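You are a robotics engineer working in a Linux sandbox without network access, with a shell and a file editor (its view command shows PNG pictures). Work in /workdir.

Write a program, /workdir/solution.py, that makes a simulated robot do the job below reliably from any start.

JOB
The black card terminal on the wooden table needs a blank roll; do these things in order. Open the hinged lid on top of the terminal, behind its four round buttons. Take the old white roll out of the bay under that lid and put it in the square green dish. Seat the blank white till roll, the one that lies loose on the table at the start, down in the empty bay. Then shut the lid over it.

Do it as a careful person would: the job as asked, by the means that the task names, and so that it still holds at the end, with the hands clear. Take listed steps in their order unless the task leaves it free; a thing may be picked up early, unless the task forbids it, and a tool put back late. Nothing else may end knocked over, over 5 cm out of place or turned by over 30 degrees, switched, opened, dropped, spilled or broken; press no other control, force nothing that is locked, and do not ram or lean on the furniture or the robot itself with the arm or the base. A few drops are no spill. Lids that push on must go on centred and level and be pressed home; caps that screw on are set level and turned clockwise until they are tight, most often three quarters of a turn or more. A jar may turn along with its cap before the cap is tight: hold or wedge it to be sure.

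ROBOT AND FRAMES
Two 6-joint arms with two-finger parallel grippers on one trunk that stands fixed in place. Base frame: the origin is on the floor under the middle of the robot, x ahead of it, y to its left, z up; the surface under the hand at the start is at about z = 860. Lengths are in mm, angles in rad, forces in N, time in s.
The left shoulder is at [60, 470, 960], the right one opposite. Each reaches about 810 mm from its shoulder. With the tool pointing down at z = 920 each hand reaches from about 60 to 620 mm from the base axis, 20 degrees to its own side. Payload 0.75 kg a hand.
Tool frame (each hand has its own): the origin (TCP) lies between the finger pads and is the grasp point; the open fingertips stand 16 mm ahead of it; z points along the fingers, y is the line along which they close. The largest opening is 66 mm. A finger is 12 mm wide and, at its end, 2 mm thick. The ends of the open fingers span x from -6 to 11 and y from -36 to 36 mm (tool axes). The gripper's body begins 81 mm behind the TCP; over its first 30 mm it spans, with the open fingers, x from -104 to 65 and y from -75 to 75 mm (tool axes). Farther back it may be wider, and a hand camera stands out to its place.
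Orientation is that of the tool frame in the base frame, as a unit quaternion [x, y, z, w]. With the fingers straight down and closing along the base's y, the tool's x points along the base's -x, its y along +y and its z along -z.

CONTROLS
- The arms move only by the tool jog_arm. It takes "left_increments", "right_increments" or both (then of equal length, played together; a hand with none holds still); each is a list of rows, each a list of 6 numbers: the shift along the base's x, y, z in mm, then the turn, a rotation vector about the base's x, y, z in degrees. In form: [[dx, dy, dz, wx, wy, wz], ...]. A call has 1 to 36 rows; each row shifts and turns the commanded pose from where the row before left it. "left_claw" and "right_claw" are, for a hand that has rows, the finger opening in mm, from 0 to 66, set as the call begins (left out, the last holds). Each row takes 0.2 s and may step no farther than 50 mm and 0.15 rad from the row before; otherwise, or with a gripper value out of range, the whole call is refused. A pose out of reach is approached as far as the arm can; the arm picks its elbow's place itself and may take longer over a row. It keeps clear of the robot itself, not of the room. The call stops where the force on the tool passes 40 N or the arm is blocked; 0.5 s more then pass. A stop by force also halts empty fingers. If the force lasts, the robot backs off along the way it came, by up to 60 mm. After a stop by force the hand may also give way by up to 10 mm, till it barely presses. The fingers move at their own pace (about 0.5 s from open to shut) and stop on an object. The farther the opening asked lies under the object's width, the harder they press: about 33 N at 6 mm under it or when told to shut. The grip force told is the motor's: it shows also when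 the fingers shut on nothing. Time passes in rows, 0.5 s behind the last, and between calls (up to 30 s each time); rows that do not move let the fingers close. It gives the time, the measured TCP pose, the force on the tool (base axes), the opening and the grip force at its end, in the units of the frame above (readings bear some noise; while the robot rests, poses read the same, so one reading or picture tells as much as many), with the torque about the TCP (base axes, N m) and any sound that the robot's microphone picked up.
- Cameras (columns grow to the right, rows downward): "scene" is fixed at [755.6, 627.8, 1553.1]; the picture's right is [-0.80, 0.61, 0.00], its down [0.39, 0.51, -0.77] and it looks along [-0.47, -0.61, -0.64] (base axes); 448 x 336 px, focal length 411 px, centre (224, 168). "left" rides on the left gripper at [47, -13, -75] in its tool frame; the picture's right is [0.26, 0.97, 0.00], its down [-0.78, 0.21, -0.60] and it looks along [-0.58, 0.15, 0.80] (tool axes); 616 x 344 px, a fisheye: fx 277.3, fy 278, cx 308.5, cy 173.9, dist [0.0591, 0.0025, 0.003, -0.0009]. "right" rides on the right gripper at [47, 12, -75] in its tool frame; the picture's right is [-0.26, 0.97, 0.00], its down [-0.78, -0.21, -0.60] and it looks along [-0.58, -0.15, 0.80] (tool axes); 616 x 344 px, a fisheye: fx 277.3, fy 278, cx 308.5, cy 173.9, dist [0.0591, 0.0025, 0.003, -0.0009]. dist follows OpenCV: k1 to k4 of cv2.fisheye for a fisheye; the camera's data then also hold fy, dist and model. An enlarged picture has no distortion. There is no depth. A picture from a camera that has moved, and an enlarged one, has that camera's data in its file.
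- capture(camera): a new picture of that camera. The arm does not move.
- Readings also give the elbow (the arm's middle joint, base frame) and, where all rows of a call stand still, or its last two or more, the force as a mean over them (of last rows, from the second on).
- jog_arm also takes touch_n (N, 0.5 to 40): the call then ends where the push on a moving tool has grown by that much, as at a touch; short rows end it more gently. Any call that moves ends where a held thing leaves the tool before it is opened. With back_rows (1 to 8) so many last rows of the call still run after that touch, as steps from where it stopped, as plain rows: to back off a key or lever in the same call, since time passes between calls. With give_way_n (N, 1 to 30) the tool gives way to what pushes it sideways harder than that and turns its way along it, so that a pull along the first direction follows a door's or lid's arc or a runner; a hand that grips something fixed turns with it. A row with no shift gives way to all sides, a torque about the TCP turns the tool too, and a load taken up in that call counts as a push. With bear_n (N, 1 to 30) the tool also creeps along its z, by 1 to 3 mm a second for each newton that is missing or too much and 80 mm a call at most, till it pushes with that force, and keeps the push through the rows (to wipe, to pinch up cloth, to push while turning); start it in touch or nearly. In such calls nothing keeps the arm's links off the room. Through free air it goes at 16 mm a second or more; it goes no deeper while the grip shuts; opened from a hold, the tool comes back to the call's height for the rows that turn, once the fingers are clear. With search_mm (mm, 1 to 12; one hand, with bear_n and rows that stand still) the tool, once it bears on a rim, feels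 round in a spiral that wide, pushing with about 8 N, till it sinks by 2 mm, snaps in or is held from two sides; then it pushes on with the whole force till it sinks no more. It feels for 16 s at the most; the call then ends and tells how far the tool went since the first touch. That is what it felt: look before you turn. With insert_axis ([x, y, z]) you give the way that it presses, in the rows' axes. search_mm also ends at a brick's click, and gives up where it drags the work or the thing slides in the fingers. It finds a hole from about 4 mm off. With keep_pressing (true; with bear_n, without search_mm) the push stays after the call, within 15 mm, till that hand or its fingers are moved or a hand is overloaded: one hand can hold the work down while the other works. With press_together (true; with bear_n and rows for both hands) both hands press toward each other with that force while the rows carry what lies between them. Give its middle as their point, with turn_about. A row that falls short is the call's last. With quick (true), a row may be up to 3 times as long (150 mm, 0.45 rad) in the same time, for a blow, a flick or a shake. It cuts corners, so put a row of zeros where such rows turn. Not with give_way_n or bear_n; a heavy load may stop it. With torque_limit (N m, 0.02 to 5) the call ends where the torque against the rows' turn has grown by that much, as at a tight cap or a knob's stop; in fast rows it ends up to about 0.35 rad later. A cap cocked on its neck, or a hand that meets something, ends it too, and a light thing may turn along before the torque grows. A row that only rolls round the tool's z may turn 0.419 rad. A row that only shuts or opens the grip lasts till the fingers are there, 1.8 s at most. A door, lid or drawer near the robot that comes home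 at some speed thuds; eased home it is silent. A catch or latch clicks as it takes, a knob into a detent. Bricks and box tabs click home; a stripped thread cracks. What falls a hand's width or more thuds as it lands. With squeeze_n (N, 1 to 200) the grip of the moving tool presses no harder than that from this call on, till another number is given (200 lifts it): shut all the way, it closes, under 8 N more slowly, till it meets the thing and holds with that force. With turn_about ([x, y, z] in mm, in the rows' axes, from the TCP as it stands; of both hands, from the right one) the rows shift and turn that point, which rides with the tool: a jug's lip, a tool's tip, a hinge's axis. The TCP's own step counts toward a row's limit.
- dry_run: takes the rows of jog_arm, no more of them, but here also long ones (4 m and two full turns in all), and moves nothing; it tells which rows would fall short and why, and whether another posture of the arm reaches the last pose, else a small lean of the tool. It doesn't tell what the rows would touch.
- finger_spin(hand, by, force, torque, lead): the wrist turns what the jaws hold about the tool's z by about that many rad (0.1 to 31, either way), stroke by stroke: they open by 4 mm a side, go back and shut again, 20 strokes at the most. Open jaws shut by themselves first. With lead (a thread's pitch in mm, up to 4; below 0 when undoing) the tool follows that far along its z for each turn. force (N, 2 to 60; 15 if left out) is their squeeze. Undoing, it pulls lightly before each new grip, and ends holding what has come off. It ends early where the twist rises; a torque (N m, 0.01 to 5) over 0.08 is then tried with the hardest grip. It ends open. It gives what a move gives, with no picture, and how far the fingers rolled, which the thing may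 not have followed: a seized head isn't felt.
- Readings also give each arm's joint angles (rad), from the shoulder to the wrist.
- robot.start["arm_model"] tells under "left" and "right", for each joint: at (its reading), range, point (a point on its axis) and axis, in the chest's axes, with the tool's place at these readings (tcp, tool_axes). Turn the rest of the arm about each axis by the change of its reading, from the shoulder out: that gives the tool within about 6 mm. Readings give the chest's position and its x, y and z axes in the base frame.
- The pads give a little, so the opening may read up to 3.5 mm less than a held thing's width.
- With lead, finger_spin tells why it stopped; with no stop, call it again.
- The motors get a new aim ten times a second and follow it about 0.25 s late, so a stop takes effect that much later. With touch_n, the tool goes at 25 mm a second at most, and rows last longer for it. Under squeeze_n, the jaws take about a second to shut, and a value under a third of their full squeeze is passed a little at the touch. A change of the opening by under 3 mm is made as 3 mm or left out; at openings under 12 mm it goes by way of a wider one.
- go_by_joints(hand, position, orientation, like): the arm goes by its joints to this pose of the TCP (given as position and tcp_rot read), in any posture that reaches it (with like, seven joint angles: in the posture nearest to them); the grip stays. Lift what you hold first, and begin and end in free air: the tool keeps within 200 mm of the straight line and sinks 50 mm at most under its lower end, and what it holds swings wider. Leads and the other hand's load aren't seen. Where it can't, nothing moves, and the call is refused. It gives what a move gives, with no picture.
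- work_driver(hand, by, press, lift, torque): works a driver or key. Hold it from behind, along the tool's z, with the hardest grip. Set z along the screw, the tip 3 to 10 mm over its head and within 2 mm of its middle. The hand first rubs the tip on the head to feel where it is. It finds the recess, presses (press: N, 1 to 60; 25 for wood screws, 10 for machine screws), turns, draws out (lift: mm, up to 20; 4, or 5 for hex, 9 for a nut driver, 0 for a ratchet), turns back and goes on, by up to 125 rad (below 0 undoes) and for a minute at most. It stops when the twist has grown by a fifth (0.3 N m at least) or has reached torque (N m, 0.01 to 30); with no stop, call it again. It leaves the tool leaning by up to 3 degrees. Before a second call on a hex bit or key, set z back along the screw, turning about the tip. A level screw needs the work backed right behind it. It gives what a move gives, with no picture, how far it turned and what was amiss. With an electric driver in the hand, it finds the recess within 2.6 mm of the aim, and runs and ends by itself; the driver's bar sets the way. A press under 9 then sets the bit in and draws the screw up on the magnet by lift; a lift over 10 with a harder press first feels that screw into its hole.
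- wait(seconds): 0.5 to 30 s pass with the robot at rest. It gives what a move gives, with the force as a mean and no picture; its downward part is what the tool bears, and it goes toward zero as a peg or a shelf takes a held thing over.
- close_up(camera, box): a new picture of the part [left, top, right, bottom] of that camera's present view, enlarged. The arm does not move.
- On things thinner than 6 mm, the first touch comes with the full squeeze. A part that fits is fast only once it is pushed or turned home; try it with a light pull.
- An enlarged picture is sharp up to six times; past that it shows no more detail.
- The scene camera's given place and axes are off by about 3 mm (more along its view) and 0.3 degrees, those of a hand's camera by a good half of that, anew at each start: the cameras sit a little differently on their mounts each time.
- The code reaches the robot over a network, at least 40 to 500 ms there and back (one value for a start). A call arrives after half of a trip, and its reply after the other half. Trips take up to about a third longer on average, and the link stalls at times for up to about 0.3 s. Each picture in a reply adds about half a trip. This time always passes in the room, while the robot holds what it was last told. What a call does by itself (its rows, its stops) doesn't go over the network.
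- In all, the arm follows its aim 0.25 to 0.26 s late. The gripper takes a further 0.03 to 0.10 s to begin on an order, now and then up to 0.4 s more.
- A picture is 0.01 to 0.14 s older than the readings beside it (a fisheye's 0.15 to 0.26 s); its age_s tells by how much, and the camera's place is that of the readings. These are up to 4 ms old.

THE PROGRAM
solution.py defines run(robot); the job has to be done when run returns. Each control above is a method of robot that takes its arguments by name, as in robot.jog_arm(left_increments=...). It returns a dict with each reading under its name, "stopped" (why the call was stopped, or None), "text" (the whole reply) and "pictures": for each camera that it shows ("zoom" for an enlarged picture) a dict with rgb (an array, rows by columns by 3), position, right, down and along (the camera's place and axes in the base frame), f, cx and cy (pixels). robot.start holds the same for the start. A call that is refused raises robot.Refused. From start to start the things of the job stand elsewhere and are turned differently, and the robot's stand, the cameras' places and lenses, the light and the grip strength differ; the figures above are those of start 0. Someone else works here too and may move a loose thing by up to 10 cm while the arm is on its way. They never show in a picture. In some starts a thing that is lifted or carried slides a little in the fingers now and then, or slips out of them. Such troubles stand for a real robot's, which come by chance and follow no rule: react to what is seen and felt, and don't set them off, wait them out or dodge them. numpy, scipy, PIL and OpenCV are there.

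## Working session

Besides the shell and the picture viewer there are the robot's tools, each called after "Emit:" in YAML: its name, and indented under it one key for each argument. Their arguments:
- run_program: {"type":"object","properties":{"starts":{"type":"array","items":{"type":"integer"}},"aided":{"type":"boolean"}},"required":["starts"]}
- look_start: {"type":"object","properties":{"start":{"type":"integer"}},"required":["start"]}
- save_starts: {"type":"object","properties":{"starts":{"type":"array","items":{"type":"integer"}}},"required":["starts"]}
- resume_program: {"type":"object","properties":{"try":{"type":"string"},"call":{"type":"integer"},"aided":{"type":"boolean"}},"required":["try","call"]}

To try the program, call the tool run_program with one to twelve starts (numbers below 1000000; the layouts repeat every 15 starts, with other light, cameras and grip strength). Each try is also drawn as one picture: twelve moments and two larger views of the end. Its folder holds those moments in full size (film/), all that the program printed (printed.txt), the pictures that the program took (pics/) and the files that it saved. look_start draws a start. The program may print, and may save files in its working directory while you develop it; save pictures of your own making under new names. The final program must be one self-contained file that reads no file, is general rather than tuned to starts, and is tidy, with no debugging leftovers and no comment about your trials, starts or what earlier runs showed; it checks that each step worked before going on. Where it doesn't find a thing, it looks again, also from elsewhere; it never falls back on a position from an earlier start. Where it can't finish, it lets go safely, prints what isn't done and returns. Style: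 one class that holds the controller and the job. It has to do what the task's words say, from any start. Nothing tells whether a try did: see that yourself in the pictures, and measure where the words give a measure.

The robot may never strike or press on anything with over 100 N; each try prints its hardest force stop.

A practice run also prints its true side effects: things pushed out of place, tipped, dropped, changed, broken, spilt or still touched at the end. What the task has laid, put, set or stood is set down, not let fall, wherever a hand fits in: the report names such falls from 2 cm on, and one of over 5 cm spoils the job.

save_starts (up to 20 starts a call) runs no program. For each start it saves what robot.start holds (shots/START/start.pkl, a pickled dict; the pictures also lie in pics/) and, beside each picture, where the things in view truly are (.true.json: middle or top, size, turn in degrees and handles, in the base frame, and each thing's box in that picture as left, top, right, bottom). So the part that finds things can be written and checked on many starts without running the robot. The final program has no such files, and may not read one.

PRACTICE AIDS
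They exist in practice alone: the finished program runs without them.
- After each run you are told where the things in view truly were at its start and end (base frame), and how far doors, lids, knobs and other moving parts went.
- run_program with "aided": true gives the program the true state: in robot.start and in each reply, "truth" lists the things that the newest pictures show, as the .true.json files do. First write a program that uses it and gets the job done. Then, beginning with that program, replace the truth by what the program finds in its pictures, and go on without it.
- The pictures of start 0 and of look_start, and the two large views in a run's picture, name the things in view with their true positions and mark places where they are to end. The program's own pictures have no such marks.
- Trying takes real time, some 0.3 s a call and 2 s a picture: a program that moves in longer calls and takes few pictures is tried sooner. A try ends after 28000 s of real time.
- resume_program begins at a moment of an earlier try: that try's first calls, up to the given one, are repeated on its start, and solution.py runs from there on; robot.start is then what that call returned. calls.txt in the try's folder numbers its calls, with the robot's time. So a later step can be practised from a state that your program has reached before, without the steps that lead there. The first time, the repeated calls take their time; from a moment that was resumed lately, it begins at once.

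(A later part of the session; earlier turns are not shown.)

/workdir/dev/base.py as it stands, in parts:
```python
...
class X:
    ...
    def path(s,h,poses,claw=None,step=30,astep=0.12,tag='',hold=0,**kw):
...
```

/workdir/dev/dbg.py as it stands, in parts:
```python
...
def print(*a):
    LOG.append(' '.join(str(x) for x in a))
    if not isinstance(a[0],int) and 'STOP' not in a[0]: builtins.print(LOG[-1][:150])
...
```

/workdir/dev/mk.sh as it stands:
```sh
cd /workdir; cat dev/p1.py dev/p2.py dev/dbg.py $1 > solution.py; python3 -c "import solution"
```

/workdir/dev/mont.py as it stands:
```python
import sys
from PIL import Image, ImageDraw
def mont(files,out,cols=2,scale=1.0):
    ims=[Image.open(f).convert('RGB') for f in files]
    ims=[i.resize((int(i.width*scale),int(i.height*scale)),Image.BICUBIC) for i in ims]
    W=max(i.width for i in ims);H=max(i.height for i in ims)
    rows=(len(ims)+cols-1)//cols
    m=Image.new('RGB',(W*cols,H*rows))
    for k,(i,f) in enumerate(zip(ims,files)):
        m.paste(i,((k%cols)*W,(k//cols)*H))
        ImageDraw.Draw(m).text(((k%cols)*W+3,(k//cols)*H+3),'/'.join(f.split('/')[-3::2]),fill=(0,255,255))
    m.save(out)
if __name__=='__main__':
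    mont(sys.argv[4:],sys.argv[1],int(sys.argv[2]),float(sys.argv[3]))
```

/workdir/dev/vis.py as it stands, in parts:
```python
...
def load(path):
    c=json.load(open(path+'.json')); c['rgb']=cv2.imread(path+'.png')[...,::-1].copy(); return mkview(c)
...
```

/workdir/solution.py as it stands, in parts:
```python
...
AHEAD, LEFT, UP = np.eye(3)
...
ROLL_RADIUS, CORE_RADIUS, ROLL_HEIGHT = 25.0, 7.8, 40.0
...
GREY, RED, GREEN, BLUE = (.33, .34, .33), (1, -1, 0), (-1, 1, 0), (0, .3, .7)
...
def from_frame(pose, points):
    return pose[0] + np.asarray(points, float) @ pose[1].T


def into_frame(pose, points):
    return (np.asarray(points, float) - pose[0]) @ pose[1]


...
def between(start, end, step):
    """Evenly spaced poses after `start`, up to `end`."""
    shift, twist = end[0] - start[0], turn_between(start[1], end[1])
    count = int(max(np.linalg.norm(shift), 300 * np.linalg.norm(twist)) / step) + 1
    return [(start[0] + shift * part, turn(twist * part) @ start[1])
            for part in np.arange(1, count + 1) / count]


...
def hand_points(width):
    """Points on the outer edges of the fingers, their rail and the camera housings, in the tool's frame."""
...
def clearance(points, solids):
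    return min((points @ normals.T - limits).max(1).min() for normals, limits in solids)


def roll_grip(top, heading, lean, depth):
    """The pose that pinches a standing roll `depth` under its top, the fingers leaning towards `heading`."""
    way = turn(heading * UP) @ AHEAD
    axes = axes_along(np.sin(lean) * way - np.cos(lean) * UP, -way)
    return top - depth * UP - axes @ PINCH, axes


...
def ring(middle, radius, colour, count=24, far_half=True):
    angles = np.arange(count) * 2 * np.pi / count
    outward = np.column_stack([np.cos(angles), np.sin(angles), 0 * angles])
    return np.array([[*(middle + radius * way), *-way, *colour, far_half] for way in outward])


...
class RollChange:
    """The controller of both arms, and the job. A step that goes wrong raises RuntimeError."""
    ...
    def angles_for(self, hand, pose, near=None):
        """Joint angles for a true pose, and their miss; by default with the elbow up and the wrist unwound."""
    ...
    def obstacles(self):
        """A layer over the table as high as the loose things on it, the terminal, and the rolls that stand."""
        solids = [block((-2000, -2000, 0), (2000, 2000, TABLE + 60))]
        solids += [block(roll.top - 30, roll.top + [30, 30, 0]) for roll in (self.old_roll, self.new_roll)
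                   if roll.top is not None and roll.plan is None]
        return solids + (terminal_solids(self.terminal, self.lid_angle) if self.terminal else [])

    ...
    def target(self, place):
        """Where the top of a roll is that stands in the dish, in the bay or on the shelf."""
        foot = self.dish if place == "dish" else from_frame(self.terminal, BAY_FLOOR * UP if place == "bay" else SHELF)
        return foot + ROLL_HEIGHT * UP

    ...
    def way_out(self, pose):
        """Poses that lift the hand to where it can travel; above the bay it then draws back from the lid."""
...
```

Emit:
run_program:
  starts: [1,2,4,10]
  aided: true

```text
start 1: the program ran to its end; ended at 1095 s after 622 calls; force stops 0; side effects: none; picture: runs/010_start1/film.png
truly, at the start (base frame, mm): card terminal lid middle [494.0, 26.0, 962.0], turned to -0.0 degrees (shut 0.0, open 100.0); foam dish middle [400.0, 197.0, 877.0], turned -91.0 degrees; till roll middle [397.0, -297.0, 880.0], turned -97.0 degrees; card terminal cancel button middle [345.0, 50.0, 921.0], slid to -0.0 (shut 0.0, open 6.0); card terminal enter button middle [345.0, 0.0, 921.0], slid to -0.0 (shut 0.0, open 6.0); card terminal hundred button middle [405.0, 50.0, 921.0], slid to -0.0 (shut 0.0, open 6.0); card terminal fifty button middle [405.0, 0.0, 921.0], slid to -0.0 (shut 0.0, open 6.0); card terminal middle [425.0, -30.0, 915.0], turned -90.0 degrees; card terminal cord middle [546.0, -210.0, 898.0]; card terminal plug middle [530.0, -270.0, 881.0], turned 90.0 degrees; marigold head middle [399.0, 400.0, 874.0], turned 90.0 degrees
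truly, at the end (base frame, mm): card terminal lid middle [554.0, 29.0, 1020.0], turned to 97.4 degrees (shut 0.0, open 100.0); till roll middle [403.0, 193.0, 884.0], turned 6.0 degrees; foam dish middle [401.0, 196.0, 877.0], turned -91.0 degrees; till roll middle [351.0, -53.0, 935.0], turned -46.0 degrees; card terminal roll bay top [496.0, 27.0, 898.0], turned -90.0 degrees; card terminal cancel button middle [344.0, 51.0, 921.0], slid to -0.0 (shut 0.0, open 6.0); card terminal enter button middle [344.0, 1.0, 921.0], slid to -0.0 (shut 0.0, open 6.0); card terminal hundred button middle [404.0, 51.0, 921.0], slid to -0.0 (shut 0.0, open 6.0); marigold head middle [399.0, 400.0, 874.0], turned 90.0 degrees; card terminal fifty button middle [404.0, 1.0, 921.0], slid to -0.0 (shut 0.0, open 6.0); card terminal middle [425.0, -29.0, 915.0], turned -90.0 degrees; marigold head middle [380.0, 490.0, 874.0], turned 140.0 degrees; card terminal plug middle [530.0, -270.0, 881.0], turned 90.0 degrees; card terminal cord middle [546.0, -209.0, 898.0]
truly, parts that move: card terminal lid turns from 0 (shut) to 100 (open) degrees: -0 at the start, -0 to 97.4 on the way, 97.4 at the end; card terminal cancel button slides from 0 (shut) to 6 (open) mm: -0 at the start, -0 to -0 on the way, -0 at the end; card terminal enter button slides from 0 (shut) to 6 (open) mm: -0 at the start, -0 to -0 on the way, -0 at the end; card terminal hundred button slides from 0 (shut) to 6 (open) mm: -0 at the start, -0 to -0 on the way, -0 at the end; card terminal fifty button slides from 0 (shut) to 6 (open) mm: -0 at the start, -0 to -0 on the way, -0 at the end; garland table tissue drawer slides from 0 (shut) to 330 (open) mm: 0 at the start, 0 to 0 on the way, 0 at the end; garland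 table hook drawer slides from 0 (shut) to 330 (open) mm: 0 at the start, 0 to 0 on the way, 0 at the end
Trouble with the roll: stopped in row 7 (left hand): the held thing left the tool; the commanded pose is now the measured one
  SOUND 147 heard: click
Trouble with the roll: stopped in row 8 (left hand): the held thing left the tool; the commanded pose is now the measured one
Trouble with the roll: the roll is nowhere to be seen
Trouble with the roll: the roll is nowhere to be seen
Trouble with the roll: the roll is nowhere to be seen
Trouble with the roll: the roll doesn't stand where it should
Trouble with the roll: the roll is nowhere to be seen
Trouble with the roll: the roll is nowhere to be seen
Trouble with the roll: the roll is nowhere to be seen
Trouble with the roll: the roll is nowhere to be seen
Trouble with the roll: the roll is nowhere to be seen
Trouble with the roll: the roll is nowhere to be seen
Trouble with the roll: the roll is nowhere to be seen
Trouble with the roll: the roll is nowhere to be seen
Trouble with the roll: the roll is nowhere to be seen
Trouble with the roll: the roll is nowhere to be seen
Trouble with the roll: the roll is nowhere to be seen
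Trouble with the roll: the roll is nowhere to be seen
Trouble with the roll: the roll is nowhere to be seen
Trouble with the roll: the roll is nowhere to be seen
Trouble with the roll: the roll is nowhere to be seen
Trouble with the roll: the roll is nowhere to be seen
Stopped: the roll doesn't get to the bay. Not done: seat the blank roll; shut the lid; see that the old roll is still in the dish.

start 2: the program ran to its end; ended at 135 s after 80 calls; force stops 0; side effects: spare till roll is still touched; picture: runs/010_start2/film.png
truly, at the start (base frame, mm): card terminal lid middle [494.0, 126.0, 962.0], turned to -0.0 degrees (shut 0.0, open 100.0); foam dish middle [425.0, 345.0, 877.0], turned 171.0 degrees; till roll middle [331.0, -123.0, 880.0], turned -168.0 degrees; card terminal cancel button middle [345.0, 150.0, 921.0], slid to -0.0 (shut 0.0, open 6.0); card terminal enter button middle [345.0, 100.0, 921.0], slid to -0.0 (shut 0.0, open 6.0); card terminal hundred button middle [405.0, 150.0, 921.0], slid to -0.0 (shut 0.0, open 6.0); card terminal fifty button middle [405.0, 100.0, 921.0], slid to -0.0 (shut 0.0, open 6.0); card terminal middle [425.0, 70.0, 915.0], turned -90.0 degrees; microfibre cloth middle [439.0, -429.0, 863.0], its own corners [[613.0, -589.0, 863.0], [598.0, -267.0, 863.0], [276.0, -275.0, 861.0], [290.0, -598.0, 863.0]], 100% lying open; marigold head middle [399.0, 500.0, 874.0], turned 90.0 degrees
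truly, at the end (base frame, mm): card terminal lid middle [555.0, 127.0, 1020.0], turned to 97.7 degrees (shut 0.0, open 100.0); till roll middle [429.0, 327.0, 884.0], turned 24.0 degrees; foam dish middle [425.0, 346.0, 877.0], turned 170.0 degrees; till roll middle [330.0, -124.0, 944.0], turned -168.0 degrees; card terminal roll bay top [497.0, 125.0, 898.0], turned -90.0 degrees; card terminal plug middle [530.0, -170.0, 881.0], turned 90.0 degrees; card terminal middle [425.0, 70.0, 915.0], turned -90.0 degrees; card terminal enter button middle [345.0, 100.0, 921.0], slid to -0.0 (shut 0.0, open 6.0); card terminal cord middle [546.0, -110.0, 898.0]; card terminal fifty button middle [405.0, 100.0, 921.0], slid to -0.0 (shut 0.0, open 6.0); card terminal cancel button middle [345.0, 150.0, 921.0], slid to -0.0 (shut 0.0, open 6.0); card terminal hundred button middle [405.0, 150.0, 921.0], slid to -0.0 (shut 0.0, open 6.0); garland table hook drawer middle [494.0, -51.0, 734.0], slid to 0.0 (shut 0.0, open 330.0); microfibre cloth middle [439.0, -429.0, 863.0], its own corners [[613.0, -589.0, 863.0], [598.0, -267.0, 863.0], [276.0, -275.0, 861.0], [290.0, -598.0, 863.0]], 100% lying open; marigold head middle [668.0, -126.0, 879.0], turned -95.0 degrees; marigold head middle [668.0, -54.0, 879.0], turned -113.0 degrees
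truly, parts that move: card terminal lid turns from 0 (shut) to 100 (open) degrees: -0 at the start, -0 to 97.7 on the way, 97.7 at the end; card terminal cancel button slides from 0 (shut) to 6 (open) mm: -0 at the start, -0 to -0 on the way, -0 at the end; card terminal enter button slides from 0 (shut) to 6 (open) mm: -0 at the start, -0 to -0 on the way, -0 at the end; card terminal hundred button slides from 0 (shut) to 6 (open) mm: -0 at the start, -0 to -0 on the way, -0 at the end; card terminal fifty button slides from 0 (shut) to 6 (open) mm: -0 at the start, -0 to -0 on the way, -0 at the end; garland table tissue drawer slides from 0 (shut) to 330 (open) mm: 0 at the start, 0 to 0 on the way, 0 at the end; garland table hook drawer slides from 0 (shut) to 330 (open) mm: 0 at the start, 0 to 0 on the way, 0 at the end
  SOUND 49 heard: thud
Trouble with the roll: stopped in row 14 (left hand): the held thing left the tool; the commanded pose is now the measured one
Trouble with the roll: the left arm can't go that way
Trouble with the roll: the left arm can't go that way
Trouble with the roll: the left arm can't go that way
Trouble with the roll: the left arm can't go that way
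Trouble with the roll: the left arm can't go that way
Trouble with the roll: the left arm can't go that way
Trouble with the roll: the left arm can't go that way
Trouble with the roll: the left arm can't go that way
Trouble with the roll: the left arm can't go that way
Trouble with the roll: the left arm can't go that way
Trouble with the roll: the left arm can't go that way
Trouble with the roll: the left arm can't go that way
Trouble with the roll: the left arm can't go that way
Trouble with the roll: the left arm can't go that way
Trouble with the roll: the left arm can't go that way
Trouble with the roll: the left arm can't go that way
Trouble with the roll: the left arm can't go that way
Trouble with the roll: the left arm can't go that way
Trouble with the roll: the left arm can't go that way
Trouble with the roll: the left arm can't go that way
Trouble with the roll: the left arm can't go that way
Trouble with the roll: the left arm can't go that way
Trouble with the roll: the left arm can't go that way
Stopped: the roll doesn't get to the bay. Not done: seat the blank roll; shut the lid; see that the old roll is still in the dish.

start 4: the program ran to its end; ended at 386 s after 198 calls; force stops 0; side effects: none; picture: runs/010_start4/film.png
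truly, at the start (base frame, mm): card terminal lid middle [494.0, -23.0, 962.0], turned to -0.0 degrees (shut 0.0, open 100.0); foam dish middle [416.0, 208.0, 877.0], turned 138.0 degrees; till roll middle [316.0, -349.0, 880.0], turned 152.0 degrees; card terminal enter button middle [345.0, -50.0, 921.0], slid to -0.0 (shut 0.0, open 6.0); card terminal cancel button middle [345.0, 0.0, 921.0], slid to -0.0 (shut 0.0, open 6.0); card terminal fifty button middle [405.0, -50.0, 921.0], slid to -0.0 (shut 0.0, open 6.0); card terminal hundred button middle [405.0, 0.0, 921.0], slid to -0.0 (shut 0.0, open 6.0); card terminal middle [425.0, -80.0, 915.0], turned -90.0 degrees; marigold head middle [399.0, 350.0, 874.0], turned 90.0 degrees; card terminal cord middle [546.0, -260.0, 898.0]; card terminal plug middle [530.0, -320.0, 881.0], turned 90.0 degrees; marigold head middle [379.0, 440.0, 874.0], turned 140.0 degrees
truly, at the end (base frame, mm): card terminal lid middle [556.0, -19.0, 1019.0], turned to 98.7 degrees (shut 0.0, open 100.0); till roll middle [415.0, 204.0, 884.0], turned 5.0 degrees; foam dish middle [418.0, 207.0, 877.0], turned 138.0 degrees; till roll middle [496.0, -22.0, 918.0], turned -160.0 degrees; card terminal roll bay top [496.0, -22.0, 898.0], turned -89.0 degrees; card terminal enter button middle [345.0, -49.0, 921.0], slid to -0.0 (shut 0.0, open 6.0); marigold head middle [399.0, 350.0, 874.0], turned 90.0 degrees; card terminal cancel button middle [344.0, 1.0, 921.0], slid to -0.0 (shut 0.0, open 6.0); card terminal fifty button middle [405.0, -48.0, 921.0], slid to -0.0 (shut 0.0, open 6.0); marigold head middle [379.0, 440.0, 874.0], turned 140.0 degrees; card terminal middle [425.0, -78.0, 915.0], turned -89.0 degrees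; card terminal hundred button middle [404.0, 2.0, 921.0], slid to -0.0 (shut 0.0, open 6.0); card terminal plug middle [530.0, -320.0, 881.0], turned 90.0 degrees; marigold head middle [400.0, 530.0, 874.0], turned -170.0 degrees
truly, parts that move: card terminal lid turns from 0 (shut) to 100 (open) degrees: -0 at the start, -0 to 99.4 on the way, 98.7 at the end; card terminal enter button slides from 0 (shut) to 6 (open) mm: -0 at the start, -0 to -0 on the way, -0 at the end; card terminal cancel button slides from 0 (shut) to 6 (open) mm: -0 at the start, -0 to -0 on the way, -0 at the end; card terminal fifty button slides from 0 (shut) to 6 (open) mm: -0 at the start, -0 to -0 on the way, -0 at the end; card terminal hundred button slides from 0 (shut) to 6 (open) mm: -0 at the start, -0 to -0 on the way, -0 at the end; garland table tissue drawer slides from 0 (shut) to 330 (open) mm: 0 at the start, 0 to 0 on the way, 0 at the end; garland table hook drawer slides from 0 (shut) to 330 (open) mm: 0 at the start, 0 to 0 on the way, 0 at the end; garland table seed drawer slides from 0 (shut) to 330 (open) mm: 0 at the start, 0 to 0 on the way, 0 at the end
Trouble at the lid: the fingers missed the handle
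Trouble at the lid: the fingers missed the handle
Trouble at the lid: the fingers missed the handle
Trouble at the lid: the fingers missed the handle
Stopped: the lid doesn't follow. Not done: shut the lid; see that the old roll is still in the dish.

start 10: the program ran to its end; ended at 279 s after 167 calls; force stops 0; side effects: none; picture: runs/010_start10/film.png
truly, at the start (base frame, mm): card terminal lid middle [544.0, 26.0, 962.0], turned to -0.0 degrees (shut 0.0, open 100.0); foam dish middle [517.0, 253.0, 877.0], turned 153.0 degrees; till roll middle [424.0, -320.0, 880.0], turned 69.0 degrees; card terminal enter button middle [395.0, 0.0, 921.0], slid to -0.0 (shut 0.0, open 6.0); card terminal cancel button middle [395.0, 50.0, 921.0], slid to -0.0 (shut 0.0, open 6.0); card terminal fifty button middle [455.0, 0.0, 921.0], slid to -0.0 (shut 0.0, open 6.0); card terminal hundred button middle [455.0, 50.0, 921.0], slid to -0.0 (shut 0.0, open 6.0); card terminal middle [475.0, -30.0, 915.0], turned -90.0 degrees; card terminal cord middle [596.0, -210.0, 898.0]; marigold head middle [449.0, 400.0, 874.0], turned 90.0 degrees; card terminal plug middle [580.0, -270.0, 881.0], turned 90.0 degrees
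truly, at the end (base frame, mm): card terminal lid middle [542.0, 29.0, 962.0], turned to -0.0 degrees (shut 0.0, open 100.0); till roll middle [521.0, 258.0, 884.0], turned 18.0 degrees; foam dish middle [519.0, 252.0, 877.0], turned 153.0 degrees; till roll middle [545.0, 27.0, 918.0], turned 109.0 degrees; card terminal cancel button middle [393.0, 51.0, 921.0], slid to -0.0 (shut 0.0, open 6.0); card terminal enter button middle [394.0, 1.0, 921.0], slid to -0.0 (shut 0.0, open 6.0); card terminal hundred button middle [453.0, 52.0, 921.0], slid to -0.0 (shut 0.0, open 6.0); marigold head middle [449.0, 400.0, 874.0], turned 90.0 degrees; card terminal fifty button middle [454.0, 2.0, 921.0], slid to -0.0 (shut 0.0, open 6.0); marigold head middle [430.0, 490.0, 874.0], turned 140.0 degrees
truly, parts that move: card terminal lid turns from 0 (shut) to 100 (open) degrees: -0 at the start, -0 to 96.5 on the way, -0 at the end; card terminal enter button slides from 0 (shut) to 6 (open) mm: -0 at the start, -0 to -0 on the way, -0 at the end; card terminal cancel button slides from 0 (shut) to 6 (open) mm: -0 at the start, -0 to -0 on the way, -0 at the end; card terminal fifty button slides from 0 (shut) to 6 (open) mm: -0 at the start, -0 to -0 on the way, -0 at the end; card terminal hundred button slides from 0 (shut) to 6 (open) mm: -0 at the start, -0 to -0 on the way, -0 at the end; garland table tissue drawer slides from 0 (shut) to 330 (open) mm: 0 at the start, 0 to 0 on the way, 0 at the end; garland table hook drawer slides from 0 (shut) to 330 (open) mm: 0 at the start, 0 to 0 on the way, 0 at the end
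Done: the old roll is in the dish, the blank one in the bay, and the lid is shut.
```

```bash
cd /workdir; grep -v "^[0-9]* roll \|dish\|terminal \[" runs/010_start1/log.txt | cut -c1-200 | head -90
```

```text
7 spot scene [ 398. -304.  900.] [-0.5  0.8  0.6]
10 sight left dp [ 7.1 -1.9  5.5] dR [-2.   1.2  2.2] [155.0, 0.91]
14 at handle [-30.4  52.4 123.6] F [-13.9, 9.7, 0.4] w 44.0 (-0.0, [425.0, -30.0], -90.0, '')
17 arc 30 [-10.4  50.  161.8] F [-15.4, 6.0, -1.3] w 9.2 (30.5, [425.0, -29.0], -90.0, '')
19 arc 60 [ 25.   46.8 182.5] F [-15.4, 4.3, -0.3] w 8.5 (60.6, [425.0, -29.0], -90.0, '')
21 arc 90 [ 64.9  44.3 185.5] F [-21.8, 4.8, 1.2] w 8.1 (88.6, [425.0, -29.0], -90.0, '')
23 arc 99 [ 76.2  43.7 182.7] F [-23.0, 6.8, 3.1] w 8.5 (97.1, [425.0, -29.0], -90.0, '')
29 lid [94.2 97. ] 0.52 0.39
30 left lid [-325.8  222.   284.4] F [6.4, -9.9, 7.2] w 65.9 (97.4, [425.0, -29.0], -90.0, '')
32 sight left dp [ 1.8 -4.8  2.1] dR [-2.1  2.2  1.5] [187.0, 0.96]
42 above [ 0.1 -0.3 -0.7] [-0.9  0.5 77.6]
45 down [1.3 0.5 0.5] [9.6, -8.8, 5.1]
  STOP 47 stopped in row 7 (left hand): the held thing left the tool; the commanded pose is now the measured one [] [-9.1, 9.6, -1.1] [0.7, 1.6, 0.4]
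Trouble with the roll: stopped in row 7 (left hand): the held thing left the tool; the commanded pose is now the measured one
53 spot scene [497.   17.1 938. ] [-0.2 -0.   0.6]
55 sight left dp [ 1.7 -4.8  1.8] dR [-2.1  2.   1.5] [173.0, 0.97]
65 above [2.1 0.9 2.8] [-1.6 -3.6 77.3]
70 down [ 0.1  0.5 -3. ] [-7.5, 9.5, 0.9]
73 lifted [-62.3  48.  163.4] F [15.5, -15.7, 4.2] w 47.4 (97.4, [425.0, -29.0], -90.0, [([436.0, 74.0, 999.0], 3), ([397.0, -297.0, 880.0], 0)])
76 held left True [-0.5  0.9  0.3] [-0.5  0.4  0.2] 47.4
83 set [ 1.1 -0.8 -0. ] [0.0, -2.0, 11.8]
84 set [-94.1 165.9  48.8] F [0.0, -2.0, 11.8] w 47.4 (97.4, [425.0, -29.0], -90.0, [([403.0, 193.0, 884.0], 0), ([397.0, -297.0, 880.0], 0)])
93 spot scene [404. 186. 900.] [-0.7 -0.   1.2]
97 spot scene [ 398. -304.  900.] [-0.5  0.8  0.7]
97 plan right shelf [12.  26.2]
99 sight right dp [0.9 1.2 1.7] dR [ 0.4 -2.1  2.8] [191.0, 1.0]
109 above [ 0.  -0.2  1.4] [-103.5 -319.8   40.9]
110 down [-0.7  0.3  1.6] [1.0, 1.5, 6.4]
113 lifted [ -96.4 -319.   114.9] F [1.4, 0.5, -8.3] w 48.8 (97.4, [425.0, -29.0], -90.0, [([403.0, 193.0, 884.0], 0), ([401.0, -299.0, 951.0], 1)])
116 held right True [ 0.2 -0.6 -0.2] [0.  0.3 0. ] 48.8
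121 set [0.4 1.9 0.6] [4.4, 7.6, 14.5]
122 set [-132.4  -86.4   93.2] F [4.4, 7.6, 14.5] w 48.8 (97.4, [425.0, -29.0], -90.0, [([403.0, 193.0, 884.0], 0), ([363.0, -65.0, 930.0], 0)])
128 plan left bay [ 24.  -60.6]
130 sight left dp [ 1.4 -4.9  1.9] dR [-2.2  2.   1.5] [145.0, 0.81]
140 above [ 0.4 -1.9 -0.1] [-134.6  -90.1   88.3]
143 down [-1.  -0.1 -5. ] [5.1, -9.4, 4.7]
146 lifted [-132.8  -90.6  151.5] F [-13.9, 27.5, -11.0] w 48.1 (97.4, [425.0, -29.0], -90.0, [([403.0, 193.0, 884.0], 0), ([365.0, -65.0, 990.0], 1)])
  STOP 147 stopped in row 8 (left hand): the held thing left the tool; the commanded pose is now the measured one [] [-1.0, 3.0, -1.7] [-1.5, -2.6, -3.1]
  SOUND 147 heard: click
Trouble with the roll: stopped in row 8 (left hand): the held thing left the tool; the commanded pose is now the measured one
158 spot right [335.8  17.3 951.2] None
162 spot left [313.8  37.3 951.2] None
166 spot right [359.8  -0.7 951.2] None
170 spot left [371.8 -14.7 951.2] [ -6.4 -29.3 -21. ]
Trouble with the roll: the roll is nowhere to be seen
181 spot right [333.8  17.3 951.2] None
185 spot left [311.8  37.3 951.2] None
189 spot right [359.8  -0.7 951.2] None
193 spot left [371.8 -18.7 951.2] [ -6.5 -24.8 -20.9]
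194 spot left [349.8  11.3 951.2] None
Trouble with the roll: the roll is nowhere to be seen
205 spot right [333.8  19.3 951.2] None
209 spot left [311.8  37.3 951.2] None
213 spot right [359.8  -0.7 951.2] None
217 spot left [371.8 -18.7 951.2] [ -6.1 -24.5 -20.5]
Trouble with the roll: the roll is nowhere to be seen
228 spot right [333.8  19.3 951.2] None
232 spot left [311.8  37.3 951.2] None
236 spot right [359.8  -0.7 951.2] None
240 spot left [371.8 -18.7 951.2] [ -6.1 -23.6 -19.7]
241 plan left bay [ 24.  -57.5]
243 sight left dp [ 1.5 -4.8  2. ] dR [-2.1  2.1  1.4] [142.0, 0.8]
Trouble with the roll: the roll doesn't stand where it should
254 spot right [331.8 -30.7 951.2] None
255 spot right [331.8  13.3 951.2] None
256 spot right [ 487.8 -150.7  900. ] None
263 spot right [353.8   7.3 951.2] None
267 spot left [307.8  35.3 951.2] None
Trouble with the roll: the roll is nowhere to be seen
277 spot right [331.8 -30.7 951.2] None
278 spot right [331.8  13.3 951.2] None
279 spot right [ 487.8 -152.7  900. ] None
286 spot right [353.8   7.3 951.2] None
290 spot left [307.8  35.3 951.2] None
293 spot left [ 471.8  -60.7 1010. ] None
Trouble with the roll: the roll is nowhere to be seen
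301 spot right [331.8 -30.7 951.2] None
302 spot right [331.8  13.3 951.2] None
303 spot right [ 487.8 -152.7  900. ] None
310 spot right [351.8   7.3 951.2] None
314 spot left [307.8  35.3 951.2] None
317 spot left [ 469.8  -58.7 1010. ] None
Trouble with the roll: the roll is nowhere to be seen
325 spot right [329.8 -32.7 951.2] None
326 spot right [331.8  13.3 951.2] None
327 spot right [ 487.8 -152.7  900. ] None
334 spot right [351.8   7.3 951.2] None
335 spot right [287.8 -82.7 900. ] None
339 spot left [307.8  35.3 951.2] None
342 spot left [ 471.8  -60.7 1010. ] None
```

```bash
cd /workdir; grep -v "^[0-9]* roll \|dish \[" runs/010_start2/log.txt | cut -c1-200 | head -42; echo ......; grep -v "^[0-9]* roll \|dish \[" runs/010_start4/log.txt | cut -c1-170 | tail -34
```

```text
4 terminal [507.2 123.9 863.1] -0.4 219 1.0
7 spot scene [ 340. -122.  900.] [-0.2  0.3  0.4]
10 sight left dp [ 6.2 -3.3 -6.8] dR [2.2 0.5 0.3] [183.0, 0.95]
14 at handle [-30.8  51.1 124.6] F [-12.6, 5.4, 2.2] w 44.1 (-0.0, [425.0, 70.0], -90.0, '')
17 arc 30 [ -9.4  51.5 162. ] F [-17.1, 2.4, 0.5] w 9.0 (29.4, [425.0, 70.0], -90.0, '')
19 arc 60 [ 26.9  50.7 184.3] F [-18.9, 3.8, 0.8] w 8.4 (59.4, [425.0, 70.0], -90.0, '')
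21 arc 90 [ 70.2  50.6 187.3] F [-23.3, 5.4, 5.3] w 9.0 (89.2, [425.0, 70.0], -90.0, '')
23 arc 99 [ 82.2  50.7 184.2] F [-11.6, 5.2, 7.0] w 10.1 (97.7, [425.0, 70.0], -90.0, '')
29 terminal [507.1 124.3 862.9] -0.3 220 1.0
29 lid [97.5 98. ] 0.59 0.28
30 left lid [-337.2  112.6  282.6] F [4.5, -7.4, 6.2] w 65.9 (97.7, [425.0, 70.0], -90.0, '')
32 sight left dp [12.2 -4.3  1. ] dR [-0.2 -1.4 -0.1] [166.0, 0.99]
42 above [0.7 0.4 2.3] [ 0.1  0.1 78.8]
45 down [-0.9  0.9 -0.3] [0.5, 0.8, 6.2]
48 lifted [-58.4  53.3 163.1] F [15.7, -11.5, 2.8] w 47.5 (97.7, [425.0, 70.0], -90.0, [([440.0, 176.0, 995.0], 4), ([331.0, -123.0, 880.0], 0)])
  STOP 49 stopped in row 14 (left hand): the held thing left the tool; the commanded pose is now the measured one [] [-1.1, 1.9, -0.1] [-1.2, -0.7, 0.8]
  SOUND 49 heard: thud
Trouble with the roll: stopped in row 14 (left hand): the held thing left the tool; the commanded pose is now the measured one
54 terminal [507.1 124.3 862.9] -0.3 220 1.0
57 spot scene [441.3 334.3 900. ] [ 0.4  0.4 -0.1]
60 spot scene [441. 335. 900.] [ 0.6 -1.   0.6]
62 terminal [507.1 124.4 862.9] -0.3 220 1.0
64 spot scene [ 340. -122.  900.] [-0.3  0.3  0.5]
64 plan left bay [ 25.5 -64.7]
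66 sight left dp [12.  -4.1  0.5] dR [-0.3 -1.6 -0.2] [171.0, 0.97]
76 above [ 0.2 -0.5  0.5] [-162.9 -247.    41.7]
77 down [-0.  -0.4 -0.7] [9.7, -18.2, 4.2]
80 lifted [-162.4 -247.   113.1] F [-9.8, 18.6, -4.4] w 47.5 (97.7, [425.0, 70.0], -90.0, [([429.0, 327.0, 884.0], 0), ([330.0, -124.0, 944.0], 1)])
Trouble with the roll: the left arm can't go that way
Trouble with the roll: the left arm can't go that way
Trouble with the roll: the left arm can't go that way
Trouble with the roll: the left arm can't go that way
Trouble with the roll: the left arm can't go that way
Trouble with the roll: the left arm can't go that way
Trouble with the roll: the left arm can't go that way
Trouble with the roll: the left arm can't go that way
Trouble with the roll: the left arm can't go that way
Trouble with the roll: the left arm can't go that way
Trouble with the roll: the left arm can't go that way
Trouble with the roll: the left arm can't go that way
Trouble with the roll: the left arm can't go that way
Trouble with the roll: the left arm can't go that way
......
104 plan left bay [ 30.  -62.4]
106 sight left dp [ 7.5 -7.6  4.5] dR [ 1.2 -0.8  0. ] [142.0, 0.81]
116 above [1.3 0.1 3.6] [-130.9  -92.4   92.1]
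118 down [-1.5 -0.4 -0.6] [9.6, -21.7, 5.4]
121 lifted [-129.7  -90.1  153. ] F [-16.0, 30.1, -10.2] w 48.9 (97.6, [425.0, -79.0], -90.0, [([415.0, 204.0, 884.0], 0), ([368.0, -114.0, 984.0], 1)])
124 held left True [-0.   0.8 -0.4] [-0.2  0.1  0.1] 48.9
129 set [ 2.  -0.6  3.7] [20.7, -22.1, 7.0]
130 set [ 0.2 -0.  88.6] F [20.7, -22.1, 7.0] w 48.9 (97.6, [425.0, -79.0], -90.0, [([415.0, 204.0, 884.0], 0), ([496.0, -24.0, 919.0], 1)])
138 terminal [501.7 -30.1 857.7] 0.7 227 0.97
141 sight left dp [ 1.3 -8.1 -2.9] dR [ 1.6 -0.  -1.6] [186.0, 0.93]
145 at handle [ 79.7  50.1 183.6] F [-20.8, 13.3, 1.9] w 44.0 (97.6, [425.0, -79.0], -90.0, '')
Trouble at the lid: the fingers missed the handle
152 terminal [501.8 -29.7 857.7] 0.8 227 0.97
152 lid [96.4 99. ] 0.32 0.22
153 left lid [-328.7  277.3  281.8] F [6.0, -9.0, 9.1] w 65.7 (98.7, [425.0, -78.0], -89.0, '')
156 sight left dp [ 1.2 -8.3 -2.6] dR [ 1.7 -0.1 -1.6] [183.0, 0.92]
160 at handle [ 80.6  50.5 183.6] F [-19.8, 12.5, 1.4] w 43.7 (98.7, [425.0, -78.0], -89.0, '')
Trouble at the lid: the fingers missed the handle
167 terminal [501.8 -29.3 857.5] 1.0 227 0.97
167 lid [ 96.4 100. ] 0.3 0.2
168 left lid [-329.3  278.1  279.9] F [6.3, -10.2, 8.1] w 65.7 (99.3, [425.0, -78.0], -89.0, '')
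171 sight left dp [ 1.  -8.5 -3. ] dR [ 1.6 -0.1 -1.5] [183.0, 0.92]
175 at handle [ 80.8  50.1 183.3] F [-20.9, 12.9, 0.6] w 43.5 (99.3, [425.0, -78.0], -89.0, '')
Trouble at the lid: the fingers missed the handle
182 terminal [501.8 -28.9 857.6] 1.1 227 0.97
182 lid [96.4 99. ] 0.3 0.23
183 left lid [-328.7  277.4  281.4] F [5.4, -8.4, 6.5] w 65.9 (98.7, [425.0, -78.0], -89.0, '')
186 sight left dp [ 1.1 -8.3 -2.6] dR [ 1.7 -0.1 -1.6] [182.0, 0.91]
190 at handle [ 80.6  50.7 183.2] F [-21.2, 12.7, 1.5] w 44.0 (98.7, [425.0, -78.0], -89.0, '')
Trouble at the lid: the fingers missed the handle
197 terminal [501.7 -28.8 857.4] 1.2 227 0.97
197 lid [ 96.4 100. ] 0.29 0.24
198 left lid [-328.5  277.5  281.9] F [6.3, -9.7, 9.0] w 65.9 (98.7, [425.0, -78.0], -89.0, '')
Stopped: the lid doesn't follow. Not done: shut the lid; see that the old roll is still in the dish.
```

```bash
cd /workdir; sed -n '140,152p' runs/010_start4/calls.txt | cut -c1-200; grep "at handle\|arc\|sight\|SOUND\|lid" runs/010_start4/log.txt | head -8 | cut -c1-170;  grep "at handle\|arc\|sight\|SOUND\|lid" runs/010_start10/log.txt | cut -c1-170; ls runs/010_start4/film; ls runs/010_start1/pics | sed -n '170,200p' | tr '\n' ' '
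```

```text
140 234.4 s jog_arm
141 234.6 s capture
142 241.5 s jog_arm
143 243.4 s jog_arm
144 245.2 s jog_arm
145 245.4 s capture
146 249.3 s jog_arm
147 251.6 s jog_arm
148 253.9 s jog_arm
149 261.9 s jog_arm
150 265.8 s jog_arm
151 265.9 s capture
152 266.2 s close_up
10 sight left dp [ 1.2 -7.9 -2.5] dR [ 1.8 -0.2 -1.5] [180.0, 0.93]
14 at handle [-30.6  51.9 124.9] F [-15.5, 11.4, -0.3] w 44.0 (-0.0, [425.0, -80.0], -90.0, '')
17 arc 30 [ -9.3  52.9 163.4] F [-17.3, 11.9, -0.3] w 8.5 (29.9, [424.0, -78.0], -89.0, '')
19 arc 60 [ 27.3  51.7 185.2] F [-21.4, 12.1, 1.0] w 7.6 (60.0, [424.0, -78.0], -89.0, '')
21 arc 90 [ 70.1  51.8 188.7] F [-26.2, 15.9, 2.9] w 8.4 (89.2, [424.0, -78.0], -89.0, '')
23 arc 99 [ 81.3  51.1 186.4] F [-11.1, 8.1, 4.3] w 9.2 (97.6, [425.0, -79.0], -90.0, '')
29 lid [96.4 98. ] 0.3 0.22
30 left lid [-330.4  276.3  282.3] F [5.8, -9.4, 8.1] w 65.9 (97.6, [425.0, -79.0], -90.0, '')
10 sight left dp [-2.4 -6.6  3.3] dR [-0.4 -0.2 -0.5] [186.0, 0.96]
14 at handle [-31.1  51.8 124.2] F [-16.2, 9.0, 1.3] w 44.1 (-0.0, [475.0, -30.0], -90.0, '')
17 arc 30 [-11.1  49.5 162.1] F [-17.5, 5.8, -0.2] w 8.7 (29.7, [475.0, -30.0], -90.0, '')
19 arc 60 [ 24.8  46.6 184.4] F [-13.8, 3.3, 0.8] w 8.4 (59.4, [475.0, -30.0], -90.0, '')
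21 arc 90 [ 66.9  44.4 188.1] F [-27.0, 8.1, 2.0] w 8.4 (89.1, [475.0, -30.0], -90.0, '')
23 arc 99 [ 77.2  44.5 185.6] F [-24.1, 9.8, 5.5] w 9.5 (96.3, [475.0, -30.0], -90.0, '')
29 lid [94.3 90. ] 0.35 0.27
30 left lid [-379.6  219.5  283.9] F [7.6, -9.6, 7.0] w 65.9 (96.4, [475.0, -30.0], -90.0, '')
32 sight left dp [-0.1 -2.9  1.5] dR [0.  0.6 0. ] [169.0, 0.98]
76 sight right dp [ 6.4 -1.8 -3.5] dR [-1.8 -1.6  0.1] [179.0, 1.0]
107 sight left dp [-0.5 -2.7  1.5] dR [ 0.1  0.7 -0. ] [143.0, 0.79]
143 sight left dp [-1.9 -6.6  3.9] dR [-0.3 -0.1 -0.5] [188.0, 0.95]
148 at handle [ 75.5  48.1 184.1] F [-12.9, 5.0, 1.9] w 43.9 (96.5, [475.0, -30.0], -90.0, '')
151 arc 65 [ 35.8  49.1 187.4] F [19.5, -5.3, -0.8] w 9.1 (68.7, [475.0, -30.0], -90.0, '')
153 arc 37 [ -5.9  47.9 165.1] F [23.5, -10.8, -5.1] w 7.6 (36.7, [475.0, -30.0], -90.0, '')
155 arc 8 [-30.3  48.6 129.9] F [11.5, -6.4, 0.4] w 7.6 (9.0, [474.0, -28.0], -89.0, '')
157 arc -3 [-34.2  48.7 118.3] F [-3.5, 2.5, -1.5] w 8.2 (0.7, [474.0, -28.0], -89.0, '')
163 lid [0. 2.] 0.53 0.52
164 left lid [-368.1  219.5  286.8] F [5.4, -7.0, 3.9] w 65.9 (-0.0, [474.0, -28.0], -89.0, '')
Done: the old roll is in the dish, the blank one in the bay, and the lid is shut.
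00_0s.png
01_24s.png
02_65s.png
03_96s.png
04_127s.png
05_165s.png
06_225s.png
07_283s.png
08_306s.png
09_345s.png
10_366s.png
11_386s.png
195_zoom.png 198_scene.json 198_scene.png 199_zoom.json 199_zoom.png 200_scene.json 200_scene.png 201_scene.json 201_scene.png 203_left.json 203_left.png 206_right.json 206_right.png 207_zoom.json 207_zoom.png 211_left.json 211_left.png 212_zoom.json 212_zoom.png 215_right.json 215_right.png 216_zoom.json 216_zoom.png 220_left.json 220_left.png 221_zoom.json 221_zoom.png 222_zoom.json 222_zoom.png 224_scene.json 224_scene.png 
```

View /workdir/runs/010_start1/film.png

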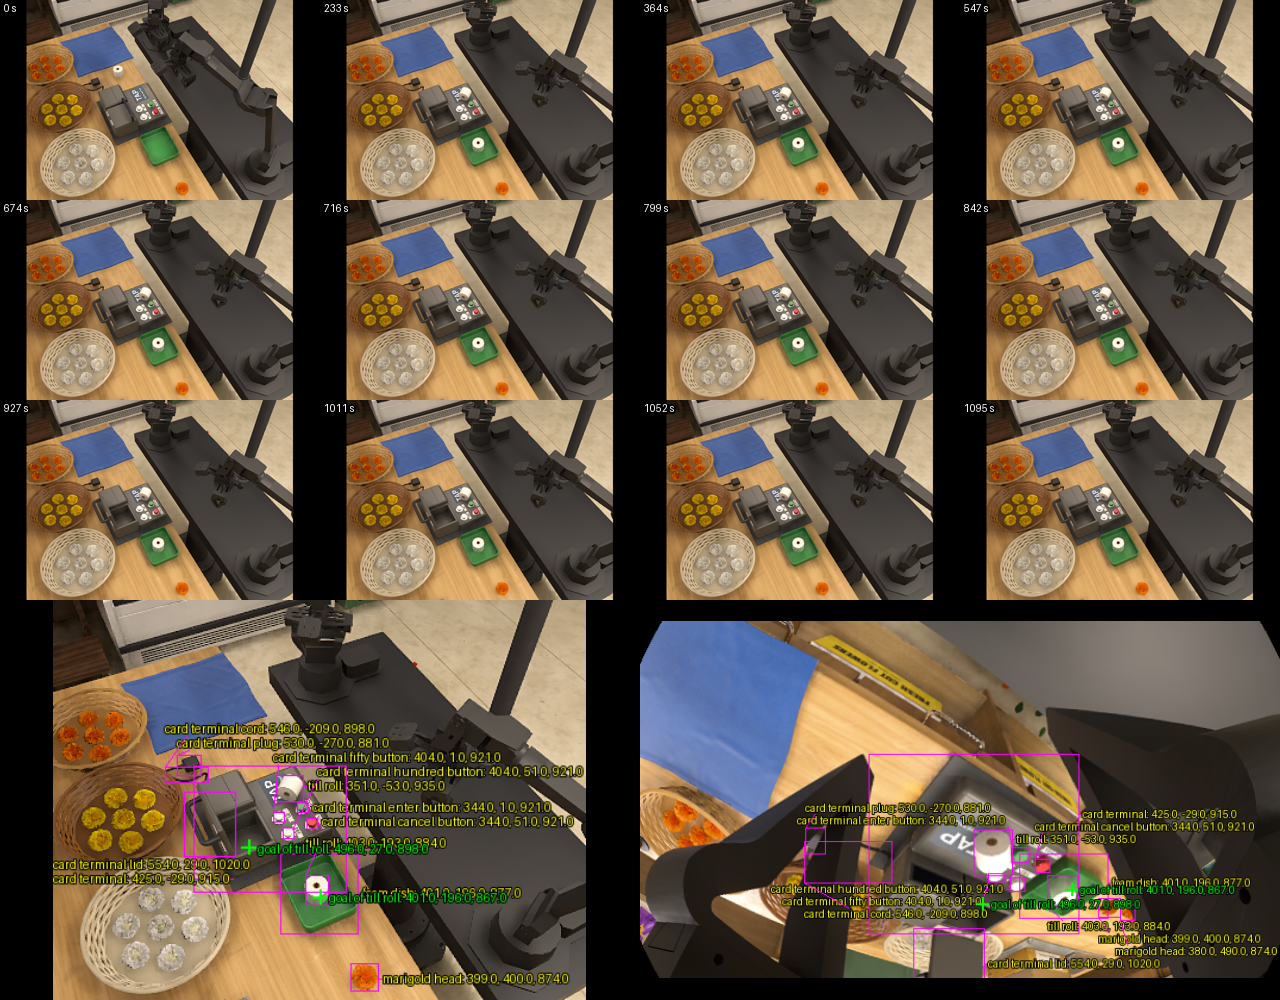

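```bash
cd /workdir; python3 dev/mont.py m.png 2 1.0 runs/010_start1/pics/203_left.png runs/010_start1/pics/206_right.png runs/010_start1/pics/211_left.png runs/010_start1/pics/221_zoom.png runs/010_start4/film/08_306s.png runs/010_start4/film/10_366s.png; python3 - <<'E'
import pickle
print(open('/workdir/runs/010_start4/printed.txt').read()[-300:])
E
```

```text
rouble at the lid: the fingers missed the handle
Trouble at the lid: the fingers missed the handle
Trouble at the lid: the fingers missed the handle
Trouble at the lid: the fingers missed the handle
Stopped: the lid doesn't follow. Not done: shut the lid; see that the old roll is still in the dish.
```

View /workdir/m.png

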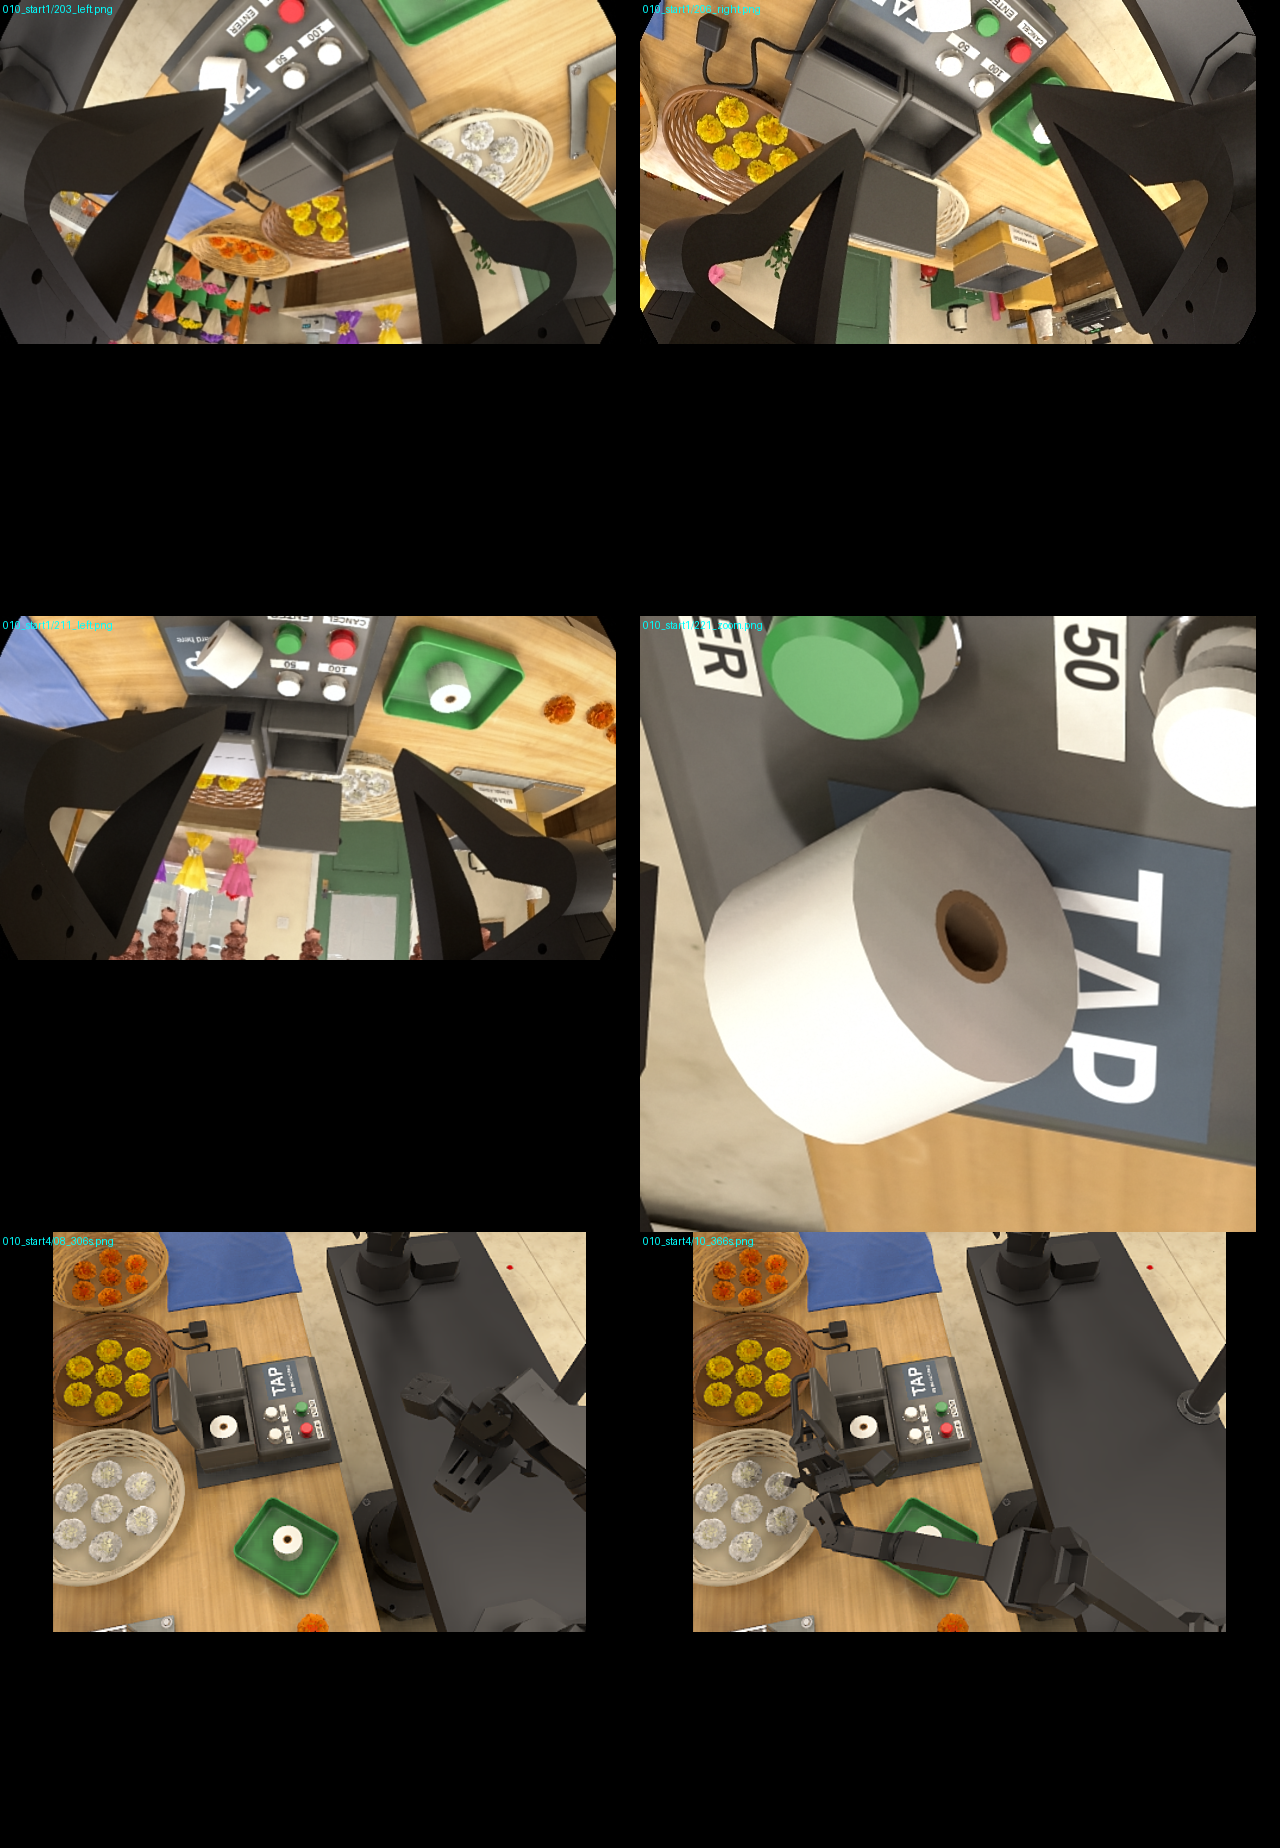

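```bash
cd /workdir; cat > dev/e7.py <<'E'
import sys,pickle; sys.path.insert(0,'/workdir'); sys.path.insert(0,'/workdir/dev')
from solution import *
from builtins import print
class R: pass
r=R(); r.start=pickle.load(open('shots/2/start.pkl','rb')); j=RollChange(r)
np.set_printoptions(precision=2)
j.terminal=np.array([507.1,124.3,860]),np.eye(3); j.lid_angle=np.radians(97.5)
g0=roll_grip(np.array([344,-123,900.]),np.radians(-64.7),np.radians(25.5),10)
start=j.way_out(g0)[-1]
g1=roll_grip(j.target('bay'),np.radians(-42),np.radians(25.5),10); goal=j.way_out(g1)[-1]
held=into_frame(g0,[344,-123,900.]),g0[1].T
body=np.vstack([hand_points(66), from_frame(held, ring(-ROLL_HEIGHT * UP, ROLL_RADIUS, GREY)[:, :3])])
for p in [start,*between(start,goal,40)]:
    print(p[0],clearance(from_frame(p,body),j.obstacles()).round(1),[j.angles_for('left',(np.r_[p[0][:2],z],p[1]))[0][2].round(2) for z in (970,1000,1030,1060)])
E
python3 dev/e7.py
cat > dev/x1.py <<'E'
def run(robot):
    r=robot.jog_arm(left_increments=[[0.0]*6]*5,left_claw=0,squeeze_n=12); builtins.print(r['left_width'],r['left_position'],robot.start['left_position'],r['left_force'])
    r=robot.jog_arm(left_increments=[[0,0,2.0,0,0,0]]*3+[[0.0]*6]*2); builtins.print(r['left_width'],r['left_position'],r['left_force'])
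    r=robot.jog_arm(left_increments=[[0,0,2.0,0,0,0]]*3+[[0.0]*6]*2); builtins.print(r['left_width'],r['left_position'],r['left_force'])
    robot.capture(camera='left')
E
sh dev/mk.sh dev/x1.py
```

```text
[ 344.14 -123.3   970.  ] 2.1 [np.float64(0.4), np.float64(0.25), np.float64(0.25), np.float64(0.25)]
[355.57 -89.77 975.82] 7.7 [np.float64(0.81), np.float64(0.68), np.float64(0.47), np.float64(0.25)]
[366.99 -56.25 981.64] 13.4 [np.float64(1.03), np.float64(0.94), np.float64(0.82), np.float64(0.65)]
[378.42 -22.72 987.45] 19.0 [np.float64(1.2), np.float64(1.12), np.float64(1.02), np.float64(0.9)]
[389.84  10.81 993.27] 24.6 [np.float64(1.34), np.float64(1.26), np.float64(1.18), np.float64(1.07)]
[401.27  44.34 999.09] 19.1 [np.float64(1.46), np.float64(1.38), np.float64(1.3), np.float64(1.2)]
[ 412.69   77.86 1004.91] 14.1 [np.float64(1.55), np.float64(1.49), np.float64(1.41), np.float64(1.31)]
[ 424.12  111.39 1010.73] 8.7 [np.float64(1.64), np.float64(1.57), np.float64(1.49), np.float64(1.41)]
[ 435.54  144.92 1016.55] 13.4 [np.float64(1.71), np.float64(1.64), np.float64(1.57), np.float64(1.48)]
[ 446.97  178.45 1022.36] 19.1 [np.float64(1.77), np.float64(1.7), np.float64(1.63), np.float64(1.54)]
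```

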